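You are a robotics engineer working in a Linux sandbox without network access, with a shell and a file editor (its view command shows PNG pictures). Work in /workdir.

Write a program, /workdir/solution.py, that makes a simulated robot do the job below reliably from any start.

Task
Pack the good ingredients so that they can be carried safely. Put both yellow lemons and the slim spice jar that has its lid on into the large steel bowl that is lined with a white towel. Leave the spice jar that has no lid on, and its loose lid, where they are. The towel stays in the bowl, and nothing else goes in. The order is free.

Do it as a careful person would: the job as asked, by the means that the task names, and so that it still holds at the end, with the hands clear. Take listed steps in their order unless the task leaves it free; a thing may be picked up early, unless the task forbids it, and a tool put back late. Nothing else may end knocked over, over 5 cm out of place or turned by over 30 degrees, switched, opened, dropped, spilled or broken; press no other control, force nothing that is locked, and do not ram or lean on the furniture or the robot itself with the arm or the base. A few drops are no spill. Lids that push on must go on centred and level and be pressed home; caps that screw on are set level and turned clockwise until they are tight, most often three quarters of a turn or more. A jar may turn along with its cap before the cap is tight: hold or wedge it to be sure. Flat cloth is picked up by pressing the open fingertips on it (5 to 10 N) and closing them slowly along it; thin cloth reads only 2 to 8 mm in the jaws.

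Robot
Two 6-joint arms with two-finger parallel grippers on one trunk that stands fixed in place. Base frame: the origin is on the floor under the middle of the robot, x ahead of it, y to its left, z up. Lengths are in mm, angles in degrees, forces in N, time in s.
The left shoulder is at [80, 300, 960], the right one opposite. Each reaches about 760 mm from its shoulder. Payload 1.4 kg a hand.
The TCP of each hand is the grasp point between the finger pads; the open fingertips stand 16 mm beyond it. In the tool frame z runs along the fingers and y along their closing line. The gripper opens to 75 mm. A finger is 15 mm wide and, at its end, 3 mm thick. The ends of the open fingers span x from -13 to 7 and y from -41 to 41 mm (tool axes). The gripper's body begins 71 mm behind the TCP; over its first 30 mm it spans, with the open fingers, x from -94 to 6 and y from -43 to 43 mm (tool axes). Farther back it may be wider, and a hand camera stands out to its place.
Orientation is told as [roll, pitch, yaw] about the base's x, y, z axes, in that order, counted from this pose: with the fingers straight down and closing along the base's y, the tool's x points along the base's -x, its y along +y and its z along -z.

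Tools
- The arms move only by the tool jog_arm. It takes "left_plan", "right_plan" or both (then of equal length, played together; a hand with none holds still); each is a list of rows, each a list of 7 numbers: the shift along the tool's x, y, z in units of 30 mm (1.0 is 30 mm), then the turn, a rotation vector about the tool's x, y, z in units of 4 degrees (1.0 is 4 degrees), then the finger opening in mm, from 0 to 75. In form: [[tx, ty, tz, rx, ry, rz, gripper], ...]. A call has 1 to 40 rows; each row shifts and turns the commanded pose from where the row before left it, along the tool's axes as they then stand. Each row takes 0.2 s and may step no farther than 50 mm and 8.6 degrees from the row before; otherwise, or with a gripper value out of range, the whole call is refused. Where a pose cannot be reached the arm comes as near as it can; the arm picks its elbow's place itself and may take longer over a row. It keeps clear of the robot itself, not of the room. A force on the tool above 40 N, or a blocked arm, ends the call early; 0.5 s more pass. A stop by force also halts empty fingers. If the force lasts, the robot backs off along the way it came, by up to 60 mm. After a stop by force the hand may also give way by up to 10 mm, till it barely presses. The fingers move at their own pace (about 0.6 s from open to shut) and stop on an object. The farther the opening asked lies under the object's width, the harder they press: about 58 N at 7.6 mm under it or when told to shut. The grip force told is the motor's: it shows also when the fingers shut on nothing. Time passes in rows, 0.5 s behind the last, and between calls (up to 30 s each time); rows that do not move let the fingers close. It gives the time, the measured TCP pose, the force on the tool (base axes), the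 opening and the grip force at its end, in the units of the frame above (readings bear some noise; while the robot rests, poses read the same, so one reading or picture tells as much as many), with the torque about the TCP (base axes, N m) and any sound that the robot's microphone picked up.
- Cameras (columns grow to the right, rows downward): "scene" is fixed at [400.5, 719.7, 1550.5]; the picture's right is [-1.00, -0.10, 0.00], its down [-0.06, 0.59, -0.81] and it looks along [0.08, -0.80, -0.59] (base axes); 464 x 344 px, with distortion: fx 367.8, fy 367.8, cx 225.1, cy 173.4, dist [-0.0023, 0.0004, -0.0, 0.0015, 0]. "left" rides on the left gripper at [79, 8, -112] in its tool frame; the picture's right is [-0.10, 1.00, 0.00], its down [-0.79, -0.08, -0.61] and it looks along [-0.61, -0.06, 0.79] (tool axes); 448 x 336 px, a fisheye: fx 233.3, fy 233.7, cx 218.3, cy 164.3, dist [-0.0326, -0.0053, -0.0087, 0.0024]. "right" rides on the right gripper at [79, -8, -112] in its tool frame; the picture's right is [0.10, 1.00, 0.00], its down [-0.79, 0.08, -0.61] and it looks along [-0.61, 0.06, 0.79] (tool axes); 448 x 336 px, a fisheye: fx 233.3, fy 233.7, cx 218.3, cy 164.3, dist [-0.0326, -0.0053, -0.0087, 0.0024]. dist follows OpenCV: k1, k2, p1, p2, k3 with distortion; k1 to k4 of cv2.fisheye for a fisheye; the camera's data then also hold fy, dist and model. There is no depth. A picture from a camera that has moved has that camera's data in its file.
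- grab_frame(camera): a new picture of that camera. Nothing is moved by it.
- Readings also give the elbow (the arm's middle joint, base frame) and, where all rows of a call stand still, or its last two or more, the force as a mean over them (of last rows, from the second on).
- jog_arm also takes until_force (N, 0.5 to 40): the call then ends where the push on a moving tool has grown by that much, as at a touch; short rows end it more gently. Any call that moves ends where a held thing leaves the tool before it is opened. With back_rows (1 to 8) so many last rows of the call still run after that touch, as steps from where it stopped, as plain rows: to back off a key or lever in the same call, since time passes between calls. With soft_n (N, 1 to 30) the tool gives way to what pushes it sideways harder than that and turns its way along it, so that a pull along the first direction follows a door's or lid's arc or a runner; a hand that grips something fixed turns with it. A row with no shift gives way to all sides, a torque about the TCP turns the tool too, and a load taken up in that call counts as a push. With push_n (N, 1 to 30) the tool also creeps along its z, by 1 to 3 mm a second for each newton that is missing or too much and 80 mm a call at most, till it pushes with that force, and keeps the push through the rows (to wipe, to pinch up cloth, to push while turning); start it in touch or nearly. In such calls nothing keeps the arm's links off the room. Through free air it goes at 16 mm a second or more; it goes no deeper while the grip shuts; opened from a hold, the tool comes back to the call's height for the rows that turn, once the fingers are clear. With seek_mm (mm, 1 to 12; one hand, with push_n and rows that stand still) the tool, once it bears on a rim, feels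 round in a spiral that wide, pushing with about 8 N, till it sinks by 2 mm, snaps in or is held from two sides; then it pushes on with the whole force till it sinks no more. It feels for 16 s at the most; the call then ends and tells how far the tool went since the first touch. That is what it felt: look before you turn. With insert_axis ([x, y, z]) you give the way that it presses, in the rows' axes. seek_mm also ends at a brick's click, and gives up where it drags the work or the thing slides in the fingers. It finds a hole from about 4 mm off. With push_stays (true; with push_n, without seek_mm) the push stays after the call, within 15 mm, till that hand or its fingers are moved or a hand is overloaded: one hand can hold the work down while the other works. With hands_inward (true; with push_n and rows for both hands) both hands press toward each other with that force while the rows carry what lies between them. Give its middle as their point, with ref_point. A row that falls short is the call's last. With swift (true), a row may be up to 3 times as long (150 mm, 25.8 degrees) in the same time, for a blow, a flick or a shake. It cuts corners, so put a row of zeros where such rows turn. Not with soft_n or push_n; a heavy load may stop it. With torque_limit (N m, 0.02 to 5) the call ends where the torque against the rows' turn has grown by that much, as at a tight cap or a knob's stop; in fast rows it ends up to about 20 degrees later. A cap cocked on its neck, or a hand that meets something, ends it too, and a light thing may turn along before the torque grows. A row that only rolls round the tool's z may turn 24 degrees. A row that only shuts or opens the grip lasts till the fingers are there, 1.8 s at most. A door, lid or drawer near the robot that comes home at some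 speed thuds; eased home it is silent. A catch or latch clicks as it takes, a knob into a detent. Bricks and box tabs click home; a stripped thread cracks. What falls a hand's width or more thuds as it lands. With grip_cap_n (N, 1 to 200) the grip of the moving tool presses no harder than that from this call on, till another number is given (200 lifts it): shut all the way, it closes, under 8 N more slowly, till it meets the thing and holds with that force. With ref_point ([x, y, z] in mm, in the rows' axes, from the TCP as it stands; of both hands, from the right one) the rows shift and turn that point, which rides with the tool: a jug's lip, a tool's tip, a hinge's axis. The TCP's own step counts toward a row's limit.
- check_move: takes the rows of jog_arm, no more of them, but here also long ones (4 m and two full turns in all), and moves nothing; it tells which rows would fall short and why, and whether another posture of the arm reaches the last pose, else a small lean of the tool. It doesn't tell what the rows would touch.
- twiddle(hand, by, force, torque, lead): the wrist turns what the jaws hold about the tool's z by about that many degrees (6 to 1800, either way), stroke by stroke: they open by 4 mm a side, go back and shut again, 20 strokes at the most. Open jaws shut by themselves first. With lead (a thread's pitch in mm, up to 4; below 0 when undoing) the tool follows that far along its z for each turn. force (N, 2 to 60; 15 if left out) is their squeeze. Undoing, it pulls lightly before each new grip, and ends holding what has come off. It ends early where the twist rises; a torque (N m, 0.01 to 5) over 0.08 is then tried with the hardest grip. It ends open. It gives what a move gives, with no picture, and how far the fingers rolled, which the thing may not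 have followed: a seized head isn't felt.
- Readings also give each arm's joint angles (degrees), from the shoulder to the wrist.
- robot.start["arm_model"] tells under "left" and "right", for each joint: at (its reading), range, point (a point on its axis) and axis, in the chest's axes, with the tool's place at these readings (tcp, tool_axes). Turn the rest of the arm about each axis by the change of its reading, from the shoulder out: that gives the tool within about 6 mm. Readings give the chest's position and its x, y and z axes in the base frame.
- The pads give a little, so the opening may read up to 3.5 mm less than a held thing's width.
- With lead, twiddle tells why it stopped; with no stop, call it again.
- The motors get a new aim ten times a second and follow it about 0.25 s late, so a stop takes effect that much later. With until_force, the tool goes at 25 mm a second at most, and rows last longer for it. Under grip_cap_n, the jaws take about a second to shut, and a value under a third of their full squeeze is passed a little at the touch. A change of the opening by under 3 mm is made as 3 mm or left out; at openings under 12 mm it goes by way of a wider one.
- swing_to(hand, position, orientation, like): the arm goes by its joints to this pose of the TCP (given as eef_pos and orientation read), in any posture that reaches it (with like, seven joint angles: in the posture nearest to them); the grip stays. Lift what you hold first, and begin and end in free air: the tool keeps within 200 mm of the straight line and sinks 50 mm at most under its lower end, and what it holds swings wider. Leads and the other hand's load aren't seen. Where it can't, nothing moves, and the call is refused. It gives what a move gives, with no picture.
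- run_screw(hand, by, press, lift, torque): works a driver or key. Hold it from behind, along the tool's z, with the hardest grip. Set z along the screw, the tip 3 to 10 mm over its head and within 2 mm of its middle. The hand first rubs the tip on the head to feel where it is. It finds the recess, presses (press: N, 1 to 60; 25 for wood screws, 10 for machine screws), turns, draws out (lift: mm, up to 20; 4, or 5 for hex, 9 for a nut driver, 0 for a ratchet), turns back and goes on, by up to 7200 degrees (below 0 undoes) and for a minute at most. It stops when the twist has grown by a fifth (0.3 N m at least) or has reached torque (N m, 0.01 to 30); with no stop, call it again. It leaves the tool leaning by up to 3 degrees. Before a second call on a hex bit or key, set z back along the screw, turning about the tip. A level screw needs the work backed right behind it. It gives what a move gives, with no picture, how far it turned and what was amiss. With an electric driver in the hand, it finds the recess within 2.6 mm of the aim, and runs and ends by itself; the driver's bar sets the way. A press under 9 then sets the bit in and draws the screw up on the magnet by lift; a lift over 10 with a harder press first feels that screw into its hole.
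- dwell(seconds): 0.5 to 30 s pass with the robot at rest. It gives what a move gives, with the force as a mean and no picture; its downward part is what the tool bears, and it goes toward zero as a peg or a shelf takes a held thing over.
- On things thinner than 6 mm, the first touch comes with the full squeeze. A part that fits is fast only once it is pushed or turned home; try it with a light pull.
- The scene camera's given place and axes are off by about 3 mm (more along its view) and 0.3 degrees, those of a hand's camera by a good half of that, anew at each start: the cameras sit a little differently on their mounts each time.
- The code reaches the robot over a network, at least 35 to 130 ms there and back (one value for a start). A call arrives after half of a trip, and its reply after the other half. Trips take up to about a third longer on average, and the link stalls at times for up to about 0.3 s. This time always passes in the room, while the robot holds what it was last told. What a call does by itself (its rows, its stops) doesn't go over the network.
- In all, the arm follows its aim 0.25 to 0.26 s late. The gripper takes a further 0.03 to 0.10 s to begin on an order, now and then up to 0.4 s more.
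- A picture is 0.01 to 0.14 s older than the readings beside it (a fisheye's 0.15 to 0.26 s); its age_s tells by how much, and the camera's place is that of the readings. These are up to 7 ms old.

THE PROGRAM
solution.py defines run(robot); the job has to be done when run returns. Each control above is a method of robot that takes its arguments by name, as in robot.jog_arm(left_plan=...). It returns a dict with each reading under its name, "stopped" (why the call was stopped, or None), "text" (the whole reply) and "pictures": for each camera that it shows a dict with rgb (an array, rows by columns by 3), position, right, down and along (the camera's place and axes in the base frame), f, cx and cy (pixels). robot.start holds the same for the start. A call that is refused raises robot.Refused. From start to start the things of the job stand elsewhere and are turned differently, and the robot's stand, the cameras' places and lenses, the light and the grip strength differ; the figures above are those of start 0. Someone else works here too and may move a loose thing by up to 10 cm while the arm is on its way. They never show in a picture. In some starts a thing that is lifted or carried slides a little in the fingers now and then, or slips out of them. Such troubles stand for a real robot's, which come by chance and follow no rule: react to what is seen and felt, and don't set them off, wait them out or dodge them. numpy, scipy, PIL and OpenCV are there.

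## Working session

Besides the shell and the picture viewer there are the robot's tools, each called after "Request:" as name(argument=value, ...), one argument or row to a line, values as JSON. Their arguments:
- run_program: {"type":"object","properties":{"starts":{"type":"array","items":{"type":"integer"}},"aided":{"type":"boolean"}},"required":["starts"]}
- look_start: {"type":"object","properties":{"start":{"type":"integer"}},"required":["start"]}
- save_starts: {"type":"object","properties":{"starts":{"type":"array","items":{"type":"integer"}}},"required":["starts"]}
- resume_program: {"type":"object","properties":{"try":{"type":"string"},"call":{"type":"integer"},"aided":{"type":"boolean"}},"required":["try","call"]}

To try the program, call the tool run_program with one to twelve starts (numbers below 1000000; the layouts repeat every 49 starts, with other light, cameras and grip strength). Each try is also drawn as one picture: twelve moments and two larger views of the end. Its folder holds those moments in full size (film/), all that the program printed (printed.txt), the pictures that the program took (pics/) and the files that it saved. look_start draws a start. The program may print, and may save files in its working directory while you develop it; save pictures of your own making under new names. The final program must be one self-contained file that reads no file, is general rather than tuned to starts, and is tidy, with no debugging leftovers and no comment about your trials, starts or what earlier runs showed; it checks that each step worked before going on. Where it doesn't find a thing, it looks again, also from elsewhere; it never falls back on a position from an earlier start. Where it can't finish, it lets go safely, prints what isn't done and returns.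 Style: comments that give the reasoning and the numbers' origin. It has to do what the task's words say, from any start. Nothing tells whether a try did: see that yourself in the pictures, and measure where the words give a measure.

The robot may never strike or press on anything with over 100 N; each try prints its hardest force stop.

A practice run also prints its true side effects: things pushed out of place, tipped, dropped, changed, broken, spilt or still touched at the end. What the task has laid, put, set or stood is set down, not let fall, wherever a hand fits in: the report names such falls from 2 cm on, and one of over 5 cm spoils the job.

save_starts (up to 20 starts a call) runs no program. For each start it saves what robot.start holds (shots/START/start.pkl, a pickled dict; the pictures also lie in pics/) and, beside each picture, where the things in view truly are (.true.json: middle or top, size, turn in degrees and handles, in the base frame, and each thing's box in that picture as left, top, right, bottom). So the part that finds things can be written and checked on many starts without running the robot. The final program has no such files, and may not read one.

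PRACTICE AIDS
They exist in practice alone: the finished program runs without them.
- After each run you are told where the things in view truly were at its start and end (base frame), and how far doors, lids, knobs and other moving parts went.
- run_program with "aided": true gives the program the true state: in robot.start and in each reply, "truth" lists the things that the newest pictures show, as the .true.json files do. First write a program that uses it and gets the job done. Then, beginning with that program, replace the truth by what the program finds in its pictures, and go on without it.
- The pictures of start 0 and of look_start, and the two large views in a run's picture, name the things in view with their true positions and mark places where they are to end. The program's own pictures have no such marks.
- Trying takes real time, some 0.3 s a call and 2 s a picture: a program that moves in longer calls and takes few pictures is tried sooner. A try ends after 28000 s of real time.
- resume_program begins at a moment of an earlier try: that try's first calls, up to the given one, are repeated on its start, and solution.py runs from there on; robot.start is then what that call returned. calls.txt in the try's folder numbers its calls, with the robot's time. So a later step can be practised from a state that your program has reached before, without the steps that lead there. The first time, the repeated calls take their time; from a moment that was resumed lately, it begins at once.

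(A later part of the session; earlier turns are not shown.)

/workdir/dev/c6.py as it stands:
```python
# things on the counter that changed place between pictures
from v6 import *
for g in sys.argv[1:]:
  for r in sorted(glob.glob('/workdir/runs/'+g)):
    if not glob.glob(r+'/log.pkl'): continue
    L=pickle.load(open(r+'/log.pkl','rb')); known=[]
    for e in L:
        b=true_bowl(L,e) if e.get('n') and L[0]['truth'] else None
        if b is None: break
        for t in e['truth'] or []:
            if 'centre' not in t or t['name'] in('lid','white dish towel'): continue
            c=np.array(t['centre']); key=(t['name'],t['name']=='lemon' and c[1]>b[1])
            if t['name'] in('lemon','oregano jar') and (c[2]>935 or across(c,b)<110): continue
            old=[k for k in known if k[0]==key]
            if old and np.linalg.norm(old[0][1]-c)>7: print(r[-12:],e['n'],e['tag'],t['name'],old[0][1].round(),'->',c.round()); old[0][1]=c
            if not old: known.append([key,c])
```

Request:
run_program(
  starts=[24,31,32,33,34,35,36,37,38,39],
  aided=true,
)

```text
start 24: the program ran to its end; ended at 205 s after 165 calls; force stops 0; side effects: none; picture: runs/012_start24/film.png
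truly, at the start (base frame, mm): oregano jar middle [506.0, 197.0, 925.0], turned -112.0 degrees; lemon middle [699.0, 207.0, 903.0]; lemon middle [616.0, -419.0, 903.0]; lid middle [506.0, 197.0, 969.0], turned -112.0 degrees; white dish towel middle [626.0, -51.0, 919.0], its own corners [[582.0, -8.0, 892.0], [597.0, -103.0, 890.0], [688.0, -80.0, 919.0], [675.0, 28.0, 956.0]], 20% lying open; steel mixing bowl middle [630.0, -50.0, 937.0], turned -90.0 degrees; lid middle [750.0, -330.0, 884.0], turned -90.0 degrees; cumin jar middle [770.0, -250.0, 925.0], turned -90.0 degrees
truly, at the end (base frame, mm): oregano jar middle [675.0, -52.0, 919.0], turned 9.0 degrees; lemon middle [628.0, -106.0, 922.0]; lemon middle [613.0, 1.0, 938.0]; steel mixing bowl middle [630.0, -50.0, 937.0], turned -90.0 degrees
Done: both lemons and the closed jar were seen in the bowl.
calls 165 clock 204 pics 38

start 31: the program ran to its end; ended at 241 s after 184 calls; force stops 0; side effects: none; picture: runs/012_start31/film.png
truly, at the start (base frame, mm): oregano jar middle [576.0, 337.0, 925.0], turned -10.0 degrees; steel bowl top [580.0, 0.0, 879.0], turned -90.0 degrees; lemon middle [584.0, 205.0, 903.0]; lemon middle [505.0, -352.0, 903.0]; lid middle [576.0, 337.0, 969.0], turned -10.0 degrees; lid middle [700.0, -280.0, 884.0], turned -90.0 degrees; white dish towel middle [576.0, -1.0, 919.0], its own corners [[532.0, 42.0, 892.0], [547.0, -53.0, 890.0], [638.0, -30.0, 919.0], [625.0, 78.0, 956.0]], 20% lying open; steel mixing bowl middle [580.0, 0.0, 937.0], turned -90.0 degrees; cumin jar middle [720.0, -200.0, 925.0], turned -90.0 degrees
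truly, at the end (base frame, mm): oregano jar middle [574.0, -41.0, 940.0], turned 53.0 degrees; lemon middle [626.0, 5.0, 928.0]; lemon middle [566.0, 24.0, 930.0]; lid middle [571.0, -10.0, 972.0], turned 53.0 degrees; lid middle [700.0, -280.0, 884.0], turned -90.0 degrees; steel mixing bowl middle [580.0, 0.0, 937.0], turned -90.0 degrees
Setback: the left arm was stopped: stopped in row 9 (left hand): the held thing left the tool; the commanded pose is now the measured one
Done: both lemons and the closed jar were seen in the bowl.
calls 184 clock 240 pics 43

start 32: the program ran to its end; ended at 198 s after 163 calls; force stops 0; side effects: none; picture: runs/012_start32/film.png
truly, at the start (base frame, mm): oregano jar middle [442.0, 345.0, 925.0], turned 10.0 degrees; steel bowl top [530.0, 0.0, 879.0], turned -90.0 degrees; lemon middle [575.0, 277.0, 903.0]; lemon middle [568.0, -202.0, 903.0]; lid middle [442.0, 345.0, 969.0], turned 10.0 degrees; white dish towel middle [526.0, -1.0, 919.0], its own corners [[482.0, 42.0, 892.0], [497.0, -53.0, 890.0], [588.0, -30.0, 919.0], [575.0, 78.0, 956.0]], 20% lying open; steel mixing bowl middle [530.0, 0.0, 937.0], turned -90.0 degrees; lid middle [650.0, -280.0, 884.0], turned -90.0 degrees; cumin jar middle [670.0, -200.0, 925.0], turned -90.0 degrees
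truly, at the end (base frame, mm): oregano jar middle [530.0, -16.0, 916.0], turned 5.0 degrees; lemon middle [568.0, 55.0, 933.0]; lemon middle [475.0, 6.0, 936.0]; lid middle [650.0, -280.0, 884.0], turned -90.0 degrees; lid middle [543.0, 26.0, 923.0], turned 5.0 degrees; cumin jar middle [670.0, -200.0, 925.0], turned -90.0 degrees; steel mixing bowl middle [530.0, 0.0, 937.0], turned -90.0 degrees; white dish towel middle [526.0, -1.0, 901.0], its own corners [[484.0, 41.0, 890.0], [497.0, -50.0, 887.0], [593.0, -32.0, 914.0], [528.0, 61.0, 916.0]], 20% lying open
truly, parts that move: induction plate power key slides from 0 (shut) to 2 (open) mm: -0 at the start, -0 to -0 on the way, -0 at the end; induction plate minus key slides from 0 (shut) to 2 (open) mm: -0 at the start, -0 to -0 on the way, -0 at the end; induction plate plus key slides from 0 (shut) to 2 (open) mm: -0 at the start, -0 to -0 on the way, -0 at the end
Done: both lemons and the closed jar were seen in the bowl.
calls 163 clock 197 pics 38

start 33: the program ran to its end; ended at 239 s after 184 calls; force stops 0; side effects: none; picture: runs/012_start33/film.png
truly, at the start (base frame, mm): oregano jar middle [498.0, 347.0, 925.0], turned -76.0 degrees; steel bowl top [580.0, 0.0, 879.0], turned -90.0 degrees; lemon middle [557.0, 250.0, 903.0]; lemon middle [457.0, -207.0, 903.0]; lid middle [498.0, 347.0, 969.0], turned -76.0 degrees; lid middle [700.0, -280.0, 884.0], turned -90.0 degrees; white dish towel middle [576.0, -1.0, 919.0], its own corners [[532.0, 42.0, 892.0], [547.0, -53.0, 890.0], [638.0, -30.0, 919.0], [625.0, 78.0, 956.0]], 20% lying open; steel mixing bowl middle [580.0, 0.0, 937.0], turned -90.0 degrees; cumin jar middle [720.0, -200.0, 925.0],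 turned -90.0 degrees
truly, at the end (base frame, mm): oregano jar middle [574.0, 32.0, 928.0], turned -152.0 degrees; lemon middle [564.0, -51.0, 927.0]; lemon middle [622.0, -17.0, 928.0]; lid middle [556.0, -6.0, 945.0], turned -152.0 degrees; lid middle [700.0, -280.0, 884.0], turned -90.0 degrees
Setback: the left arm was stopped: stopped in row 8 (left hand): the held thing left the tool; the commanded pose is now the measured one
Done: both lemons and the closed jar were seen in the bowl.
calls 184 clock 238 pics 43

start 34: the program ran to its end; ended at 206 s after 167 calls; force stops 0; side effects: none; picture: runs/012_start34/film.png
truly, at the start (base frame, mm): oregano jar middle [565.0, 173.0, 925.0], turned 176.0 degrees; lemon middle [659.0, 301.0, 903.0]; lemon middle [563.0, -304.0, 903.0]; lid middle [565.0, 173.0, 969.0], turned 176.0 degrees; lid middle [750.0, -280.0, 884.0], turned -90.0 degrees; white dish towel middle [626.0, -1.0, 919.0], its own corners [[582.0, 42.0, 892.0], [597.0, -53.0, 890.0], [688.0, -30.0, 919.0], [675.0, 78.0, 956.0]], 20% lying open; steel mixing bowl middle [630.0, 0.0, 937.0], turned -90.0 degrees; cumin jar middle [770.0, -200.0, 925.0], turned -90.0 degrees
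truly, at the end (base frame, mm): oregano jar middle [654.0, -13.0, 918.0], turned 111.0 degrees; lemon middle [641.0, -70.0, 936.0]; lemon middle [650.0, 52.0, 928.0]
Done: both lemons and the closed jar were seen in the bowl.
calls 167 clock 205 pics 39

start 35: the program ran to its end; ended at 203 s after 173 calls; force stops 0; side effects: none; picture: runs/012_start35/film.png
truly, at the start (base frame, mm): oregano jar middle [493.0, 200.0, 925.0], turned -34.0 degrees; lemon middle [697.0, 263.0, 903.0]; lemon middle [627.0, -378.0, 903.0]; lid middle [493.0, 200.0, 969.0], turned -34.0 degrees; white dish towel middle [626.0, -51.0, 919.0], its own corners [[582.0, -8.0, 892.0], [597.0, -103.0, 890.0], [688.0, -80.0, 919.0], [675.0, 28.0, 956.0]], 20% lying open; steel mixing bowl middle [630.0, -50.0, 937.0], turned -90.0 degrees; lid middle [750.0, -330.0, 884.0], turned -90.0 degrees; cumin jar middle [770.0, -250.0, 925.0], turned -90.0 degrees
truly, at the end (base frame, mm): oregano jar middle [652.0, -67.0, 918.0], turned -156.0 degrees; lemon middle [709.0, -35.0, 952.0]; lemon middle [631.0, 13.0, 929.0]; lid middle [617.0, -91.0, 929.0], turned -156.0 degrees; steel mixing bowl middle [630.0, -50.0, 937.0], turned -90.0 degrees; white dish towel middle [612.0, -50.0, 906.0], its own corners [[587.0, -12.0, 885.0], [587.0, -102.0, 895.0], [682.0, -87.0, 892.0], [636.0, 21.0, 898.0]], 20% lying open
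Done: both lemons and the closed jar were seen in the bowl.
calls 173 clock 202 pics 40

start 36: the program ran to its end; ended at 194 s after 162 calls; force stops 0; side effects: none; picture: runs/012_start36/film.png
truly, at the start (base frame, mm): oregano jar middle [513.0, 195.0, 925.0], turned 148.0 degrees; lemon middle [610.0, 312.0, 903.0]; lemon middle [576.0, -324.0, 903.0]; lid middle [513.0, 195.0, 969.0], turned 148.0 degrees; white dish towel middle [576.0, -51.0, 919.0], its own corners [[532.0, -8.0, 892.0], [547.0, -103.0, 890.0], [638.0, -80.0, 919.0], [625.0, 28.0, 956.0]], 20% lying open; steel mixing bowl middle [580.0, -50.0, 937.0], turned -90.0 degrees; lid middle [700.0, -330.0, 884.0], turned -90.0 degrees; cumin jar middle [720.0, -250.0, 925.0], turned -90.0 degrees
truly, at the end (base frame, mm): oregano jar middle [582.0, -77.0, 918.0], turned 176.0 degrees; lemon middle [532.0, -80.0, 931.0]; lemon middle [590.0, 16.0, 936.0]; steel mixing bowl middle [579.0, -51.0, 937.0], turned -89.0 degrees; white dish towel middle [576.0, -42.0, 901.0], its own corners [[535.0, -8.0, 892.0], [550.0, -89.0, 881.0], [642.0, -79.0, 914.0], [576.0, 30.0, 910.0]], 20% lying open; lid middle [586.0, -33.0, 917.0], turned 176.0 degrees; lid middle [700.0, -330.0, 884.0], turned -90.0 degrees
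Done: both lemons and the closed jar were seen in the bowl.
calls 162 clock 193 pics 38

start 37: the program ran to its end; ended at 200 s after 168 calls; force stops 0; side effects: none; picture: runs/012_start37/film.png
truly, at the start (base frame, mm): oregano jar middle [451.0, 211.0, 925.0], turned 25.0 degrees; lemon middle [557.0, 361.0, 903.0]; lemon middle [615.0, -341.0, 903.0]; lid middle [451.0, 211.0, 969.0], turned 25.0 degrees; lid middle [700.0, -280.0, 884.0], turned -90.0 degrees; white dish towel middle [576.0, -1.0, 919.0], its own corners [[532.0, 42.0, 892.0], [547.0, -53.0, 890.0], [638.0, -30.0, 919.0], [625.0, 78.0, 956.0]], 20% lying open; steel mixing bowl middle [580.0, 0.0, 937.0], turned -90.0 degrees; cumin jar middle [720.0, -200.0, 925.0], turned -90.0 degrees
truly, at the end (base frame, mm): oregano jar middle [609.0, -14.0, 921.0], turned -62.0 degrees; lemon middle [604.0, 47.0, 927.0]; lemon middle [536.0, 34.0, 940.0]; lid middle [568.0, -33.0, 916.0], turned -62.0 degrees; lid middle [700.0, -280.0, 884.0], turned -90.0 degrees
Done: both lemons and the closed jar were seen in the bowl.
calls 168 clock 199 pics 38

start 38: the program ran to its end; ended at 195 s after 161 calls; force stops 0; side effects: none; picture: runs/012_start38/film.png
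truly, at the start (base frame, mm): oregano jar middle [490.0, 315.0, 925.0], turned -46.0 degrees; lemon middle [606.0, 209.0, 903.0]; lemon middle [550.0, -202.0, 903.0]; lid middle [490.0, 315.0, 969.0], turned -46.0 degrees; lid middle [700.0, -280.0, 884.0], turned -90.0 degrees; white dish towel middle [576.0, -1.0, 919.0], its own corners [[532.0, 42.0, 892.0], [547.0, -53.0, 890.0], [638.0, -30.0, 919.0], [625.0, 78.0, 956.0]], 20% lying open; steel mixing bowl middle [580.0, 0.0, 937.0], turned -90.0 degrees; cumin jar middle [720.0, -200.0, 925.0], turned -90.0 degrees
truly, at the end (base frame, mm): oregano jar middle [583.0, -12.0, 913.0], turned -16.0 degrees; lemon middle [563.0, -76.0, 948.0]; lemon middle [532.0, 29.0, 935.0]; lid middle [595.0, 30.0, 923.0], turned -16.0 degrees; lid middle [700.0, -280.0, 884.0], turned -90.0 degrees; steel mixing bowl middle [580.0, 0.0, 937.0], turned -90.0 degrees
Done: both lemons and the closed jar were seen in the bowl.
calls 161 clock 194 pics 38

start 39: the program ran to its end; ended at 219 s after 169 calls; force stops 0; side effects: none; picture: runs/012_start39/film.png
truly, at the start (base frame, mm): oregano jar middle [486.0, 247.0, 925.0], turned 122.0 degrees; lemon middle [638.0, 326.0, 903.0]; lemon middle [528.0, -278.0, 903.0]; lid middle [486.0, 247.0, 969.0], turned 122.0 degrees; lid middle [700.0, -280.0, 884.0], turned -90.0 degrees; white dish towel middle [576.0, -1.0, 919.0], its own corners [[532.0, 42.0, 892.0], [547.0, -53.0, 890.0], [638.0, -30.0, 919.0], [625.0, 78.0, 956.0]], 20% lying open; steel mixing bowl middle [580.0, 0.0, 937.0], turned -90.0 degrees; cumin jar middle [720.0, -200.0, 925.0], turned -90.0 degrees
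truly, at the end (base frame, mm): oregano jar middle [581.0, -13.0, 915.0], turned 170.0 degrees; lemon middle [528.0, -30.0, 935.0]; lemon middle [599.0, 64.0, 934.0]; lid middle [589.0, 30.0, 924.0], turned 170.0 degrees; lid middle [700.0, -280.0, 884.0], turned -90.0 degrees; steel mixing bowl middle [580.0, 0.0, 937.0], turned -90.0 degrees
Done: both lemons and the closed jar were seen in the bowl.
calls 169 clock 217 pics 38
```

```bash
cd /workdir; python3 dev/st.py '012_*'; python3 dev/c6.py '012_*' 2>&1 | grep -v -E 'glass|batter'
```

```text
012_start24    633. -46.9    oL 955-32 lL 944-21 lR 941-3        plans 3 short 0 aims 6 None 0 sights 8 reach? 0
012_start31    584.2 -2.1    lL 934-6 lR 934-3 oL 956-16         plans 3 short 0 aims 6 None 0 sights 10 reach? 0
012_start32    523.5 10.7    oL 928-10 lR 943-7 lL 963-30        plans 3 short 0 aims 6 None 0 sights 8 reach? 0
012_start33    580.9 2.7     lR 931-2 lL 940-13 oL 936-8         plans 3 short 0 aims 6 None 0 sights 10 reach? 0
012_start34    634. 0.9      oL 946-23 lR 942-14 lL 956-20       plans 4 short 0 aims 7 None 0 sights 8 reach? 0
012_start35    627. -42.4    oL 945-25 lL 972-20 lR 953-24       plans 4 short 0 aims 8 None 0 sights 8 reach? 0
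012_start36    576.7 -51.    oL 943-20 lL 949-16 lR 946-10       plans 3 short 0 aims 6 None 0 sights 8 reach? 0
012_start37    583.2 -1.1    oL 943-21 lL 943-15 lR 948-8        plans 3 short 0 aims 6 None 0 sights 8 reach? 0
012_start38    582. 4.2      oL 935-18 lR 951-12 lL 956-8        plans 3 short 0 aims 6 None 0 sights 8 reach? 0
012_start39    579.7 -0.6    oL 938-20 lL 952-16 lR 961-28       plans 3 short 0 aims 6 None 0 sights 8 reach? 0
lemon height [947. 961. 972.] drop [14. 24. 30.]
jar height [943. 955. 956.] drop [20. 26. 32.]
```

```bash
cd /workdir; ls; ls src dev; cat src/build.sh; wc -l src/*.py solution.py
```

```text
__pycache__
dev
pics
runs
shots
solution.py
src
start0
view
dev:
a1.py
a2.py
a3.py
a4.py
a5.py
a6.py
a7.py
b1.py
b2.py
b3.py
b4.py
b5.py
base.py
c1.py
c2.py
c3.py
c4.py
c5.py
c6.py
c7.py
e1.py
e2.py
geo.py
kin.py
mont.py
plan.py
rel.sh
st.py
tr.py
trp.py
v1.py
v2.py
v3.py
v4.py
v5.py
v6.py
vis0.py
vis1.py

src:
build.sh
dbg.py
p1.py
p2.py
p3.py
p4.py
#!/bin/bash
cd /workdir/src
if [ "$1" = final ]; then cat p1.py p2.py p3.py p4.py | grep -v '#DBG' > ../solution.py; else cat p1.py p2.py p3.py p4.py dbg.py > ../solution.py; fi
python3 -m py_compile ../solution.py && wc -l ../solution.py
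    41 src/dbg.py
   199 src/p1.py
   438 src/p2.py
   179 src/p3.py
   466 src/p4.py
  1323 solution.py
  2646 total
```

```bash
cd /workdir; cat src/p1.py
```

```text
"""Pack both lemons and the closed spice jar into the towel-lined steel bowl.

Each round looks over the counter, takes one thing under the eye of the hand's camera,
lowers it into the bowl until it touches, lets go and looks into the bowl.

The arms are soft, and a hand truly lies some degrees and millimetres off its reading.
So every move is measured from where the hand has got to, and the last stretch to a
thing or into the bowl is aimed with that hand's own camera, which shares the error.

Lengths are in mm, angles in degrees, places in the base frame unless said otherwise.
"""
import copy
import time
from collections import Counter, namedtuple

import cv2
import numpy as np
from scipy import ndimage
from scipy.optimize import least_squares
from scipy.spatial.transform import Rotation

# ---------------------------------------------------------------- things and their sizes

WANTED = Counter(lemon=2, jar=1)
UP = np.array([0.0, 0.0, 1.0])
COUNTER_Z = 875.0
WORK_AREA = np.array([[280.0, -650.0], [900.0, 650.0]])  # the counter, as far as arms reach

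# The bowl is 125 high and 256 across; inside it is half an ellipsoid with a flat floor.
# Its place is always given by the middle of its rim.
BOWL_HEIGHT, RIM_RADIUS, BOWL_FLOOR = 125.0, 128.0, 4.0
WALL_RADIUS, WALL_DEPTH = 123.0, 135.0
RIM_Z = COUNTER_Z + BOWL_HEIGHT
TOWEL = 12.0  # what the crumpled towel keeps of its thickness under a load

# A lemon is 85 x 57, a jar 100 x 43, a lid 18 x 39. For clearances each is a row of balls:
# (place along its axis, radius).
LEMON_RADIUS, LEMON_HALF, JAR_RADIUS, JAR_HALF = 28.7, 38.0, 21.5, 50.0
LID_RADIUS, LID_HALF, LID_PLACE = 19.5, 9.0, 44.0
JAR_BALLS = [(t, 23.5) for t in (-32, -16, 0, 18, 35)]
BALLS = {"lemon": [(-24, 19), (-11, 27), (0, 29), (11, 27), (24, 19)], "jar": JAR_BALLS,
         "open jar": JAR_BALLS, "loose lid": [(0, 20)]}
HEADINGS = np.arange(0.0, 180.0, 6.0)  # the ways a lemon is tried lying


def unit(v):
    return v / (np.linalg.norm(v, axis=-1, keepdims=True) + 1e-12)


def turn(axis, degrees):
    """Rotation matrices about one axis, for one angle or an array of them."""
    return Rotation.from_rotvec(np.multiply.outer(degrees, axis), degrees=True).as_matrix()


def level(degrees):
    """Level unit vectors with these headings."""
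    a = np.radians(degrees)
    return np.stack([np.cos(a), np.sin(a), 0 * a], -1)


def grid(*values):
    return np.stack(np.meshgrid(*values, indexing="ij"), -1).reshape(-1, len(values))


def across(a, b):
    """Distance seen from above."""
    return np.linalg.norm((a - b)[..., :2], axis=-1)


class Thing:
    """A thing's kind, middle and long axis (for a jar: toward its lid)."""

    def __init__(self, kind, centre, axis, doubt=0.0, heading_misfit=None):
        self.kind, self.centre, self.axis = kind, centre, axis
        self.doubt = doubt  # likely error of the place: the surest sighting counts
        self.heading_misfit = heading_misfit  # a lemon's misfit for each of HEADINGS

    def balls(self):
        return np.array([[*(self.centre + t * self.axis), r] for t, r in BALLS[self.kind]])

    def add_heading(self, misfit):
        """A lemon seen end-on looks round; each further view narrows its heading down."""
        self.heading_misfit = self.heading_misfit + misfit
        self.axis = level(HEADINGS[self.heading_misfit.argmin()])

    def moved(self, shift, rotation=np.eye(3)):
        """The thing turned about the origin, then shifted."""
        other = copy.copy(self)
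        other.centre, other.axis = rotation @ self.centre + shift, rotation @ self.axis
        return other


# ---------------------------------------------------------------- the arm and the hand

SIGN = {"left": 1, "right": -1}
X, Y = np.eye(3)[:2]
FINGERS_DOWN = np.diag([-1.0, 1.0, -1.0])  # the tool's axes at orientation [0, 0, 0]
OPEN = 75.0

# Link lengths and joint ranges as robot.start["arm_model"] gives them. The third of the
# seven joint readings is always zero and is left out.
SHOULDER, SHOULDER_OUT = np.array([60.0, 300.0, 960.0]), 20.0
UPPER_ARM, FOREARM, FOREARM_BEND, WRIST, HAND, HAND_ASIDE = 264.0, 252.2, 13.8, 74.0, 166.3, 44.0
JOINT_RANGE = np.array([[-148, 173], [-88, 118], [2, 175], [-88, 88], [2, 178], [-118, 118]])
JOINT_SPARE = 4.0  # soft joints need some travel beyond the pose that they are to hold
STRETCH = UPPER_ARM + FOREARM - 6  # shoulder to wrist; a straight elbow can't be steered

Pose = namedtuple("Pose", "tcp axes")  # axes: the tool's x, y and z as columns


def shoulder(side):
    return SHOULDER * [1, SIGN[side], 1]


def bearing(side, point):
    """Heading from the shoulder to a point."""
    x, y, _ = point - shoulder(side)
    return np.degrees(np.arctan2(y, x))


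def tool_axes(heading, lean, roll):
    """Fingers that lean from straight down toward a heading, rolled about themselves."""
    return turn(UP, heading) @ turn(-Y, lean) @ FINGERS_DOWN @ turn(UP, roll)


def joints_for(side, tcp, axes):
    """Joint angles (elbow up) and shoulder-to-wrist distance, for one pose or many."""
    sign, x, y, z = SIGN[side], axes[..., 0], axes[..., 1], axes[..., 2]
    wrist = tcp - HAND * z - HAND_ASIDE * x - shoulder(side)
    heading = np.arctan2(wrist[..., 1], wrist[..., 0])
    c, s = np.cos(heading), np.sin(heading)
    sideways = np.arcsin(np.clip(z[..., 1] * c - z[..., 0] * s, -1, 1))
    pitch = np.arctan2(z[..., 0] * c + z[..., 1] * s, z[..., 2]) % (2 * np.pi)
    out = np.hypot(wrist[..., 0], wrist[..., 1]) - SHOULDER_OUT - WRIST * np.sin(pitch)
    rise = wrist[..., 2] - WRIST * np.cos(pitch)
    stretch = np.hypot(out, rise)
    elbow = np.arccos(np.clip(
        (stretch**2 - UPPER_ARM**2 - FOREARM**2) / (2 * UPPER_ARM * FOREARM), -1, 1))
    lift = np.arctan2(out, rise) - np.arctan2(FOREARM * np.sin(elbow),
                                              UPPER_ARM + FOREARM * np.cos(elbow))
    normal = np.stack([-np.cos(pitch) * c, -np.cos(pitch) * s, np.sin(pitch)], -1)
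    roll = np.arctan2((y * normal).sum(-1), -(x * normal).sum(-1))
    angles = np.stack([-sign * heading, lift, elbow, pitch - lift - elbow,
                       sign * sideways, -sign * roll], -1)
    return np.degrees(angles) + [0, 0, FOREARM_BEND, -FOREARM_BEND, 90, 0], stretch


def chain(side, joints):
    """The tool's pose at these joint angles."""
    sign = SIGN[side]
    axes = turn(UP, -sign * joints[0])
    upper = axes @ turn(Y, joints[1])
    fore = upper @ turn(Y, joints[2] - FOREARM_BEND)
    link = fore @ turn(Y, joints[3] + FOREARM_BEND)
    tool = link @ turn(X, -sign * (joints[4] - 90)) @ turn(UP, -sign * joints[5])
    elbow = shoulder(side) + SHOULDER_OUT * axes[:, 0] + UPPER_ARM * upper[:, 2]
    wrist = elbow + FOREARM * fore[:, 2]
    return Pose(wrist + WRIST * link[:, 2] + tool @ [HAND_ASIDE, 0, HAND], tool)


def reachable(side, tcp, axes, spare=0.0):
    joints, stretch = joints_for(side, tcp, axes)
    inside = (joints > JOINT_RANGE[:, 0] + JOINT_SPARE) & (joints < JOINT_RANGE[:, 1] - JOINT_SPARE)
    return inside.all(-1) & (stretch < STRETCH - spare)


def pitch_axis(side, pose):
    """The shoulder's level axis; a positive turn about it raises the hand."""
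    return level(-SIGN[side] * joints_for(side, *pose)[0][0] - 90)


def hand_balls(opening):
    """The hand as balls (x, y, z, radius) in the tool frame, after the gripper's stated
    extents and its look: wedge-shaped fingers, a plate, the motor, the camera's stalk."""
    finger = [(3, 1.5, 14, 2), (-8, 1.5, 14, 2), (1, 2, 0, 4), (-18, 2, 0, 4), (0, 7, -20, 6),
              (-36, 5, -20, 6), (0, 13, -38, 6), (-30, 12, -38, 6), (-60, 6, -38, 6),
              (0, 19, -54, 6), (-30, 18, -54, 6), (-58, 14, -54, 6), (-82, 6, -52, 6)]
    balls = [(x, s * (opening / 2 + y), z, r) for s in (-1, 1) for x, y, z, r in finger]
    balls += [(x, y, -70, 10) for x in (-84, -57, -31, -4) for y in (-33, 0, 33)]
    balls += [(-82, y, -90, 12) for y in (-12, 12)]
    balls += [(-44, 0, z, 30) for z in (-100, -125, -150, -175, -205, -240)]
    balls += [(x, 0, -117, 7) for x in (0, 20, 40, 60)] + [(84, 0, -119, 21)]
    return np.array(balls, float)


def carried(balls, tcp, axes):
    """Middles of tool-frame balls in the base frame, for one pose or many."""
    return np.einsum("...ij,mj->...mi", axes, balls[:, :3]) + tcp[..., None, :]


def lowest(balls, tcp, axes):
    return (carried(balls, tcp, axes)[..., 2] - balls[:, 3]).min(-1)


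def angle_between(axes, other):
    trace = np.einsum("...ij,...ij->...", axes, other)
    return np.degrees(np.arccos(np.clip((trace - 1) / 2, -1, 1)))
```

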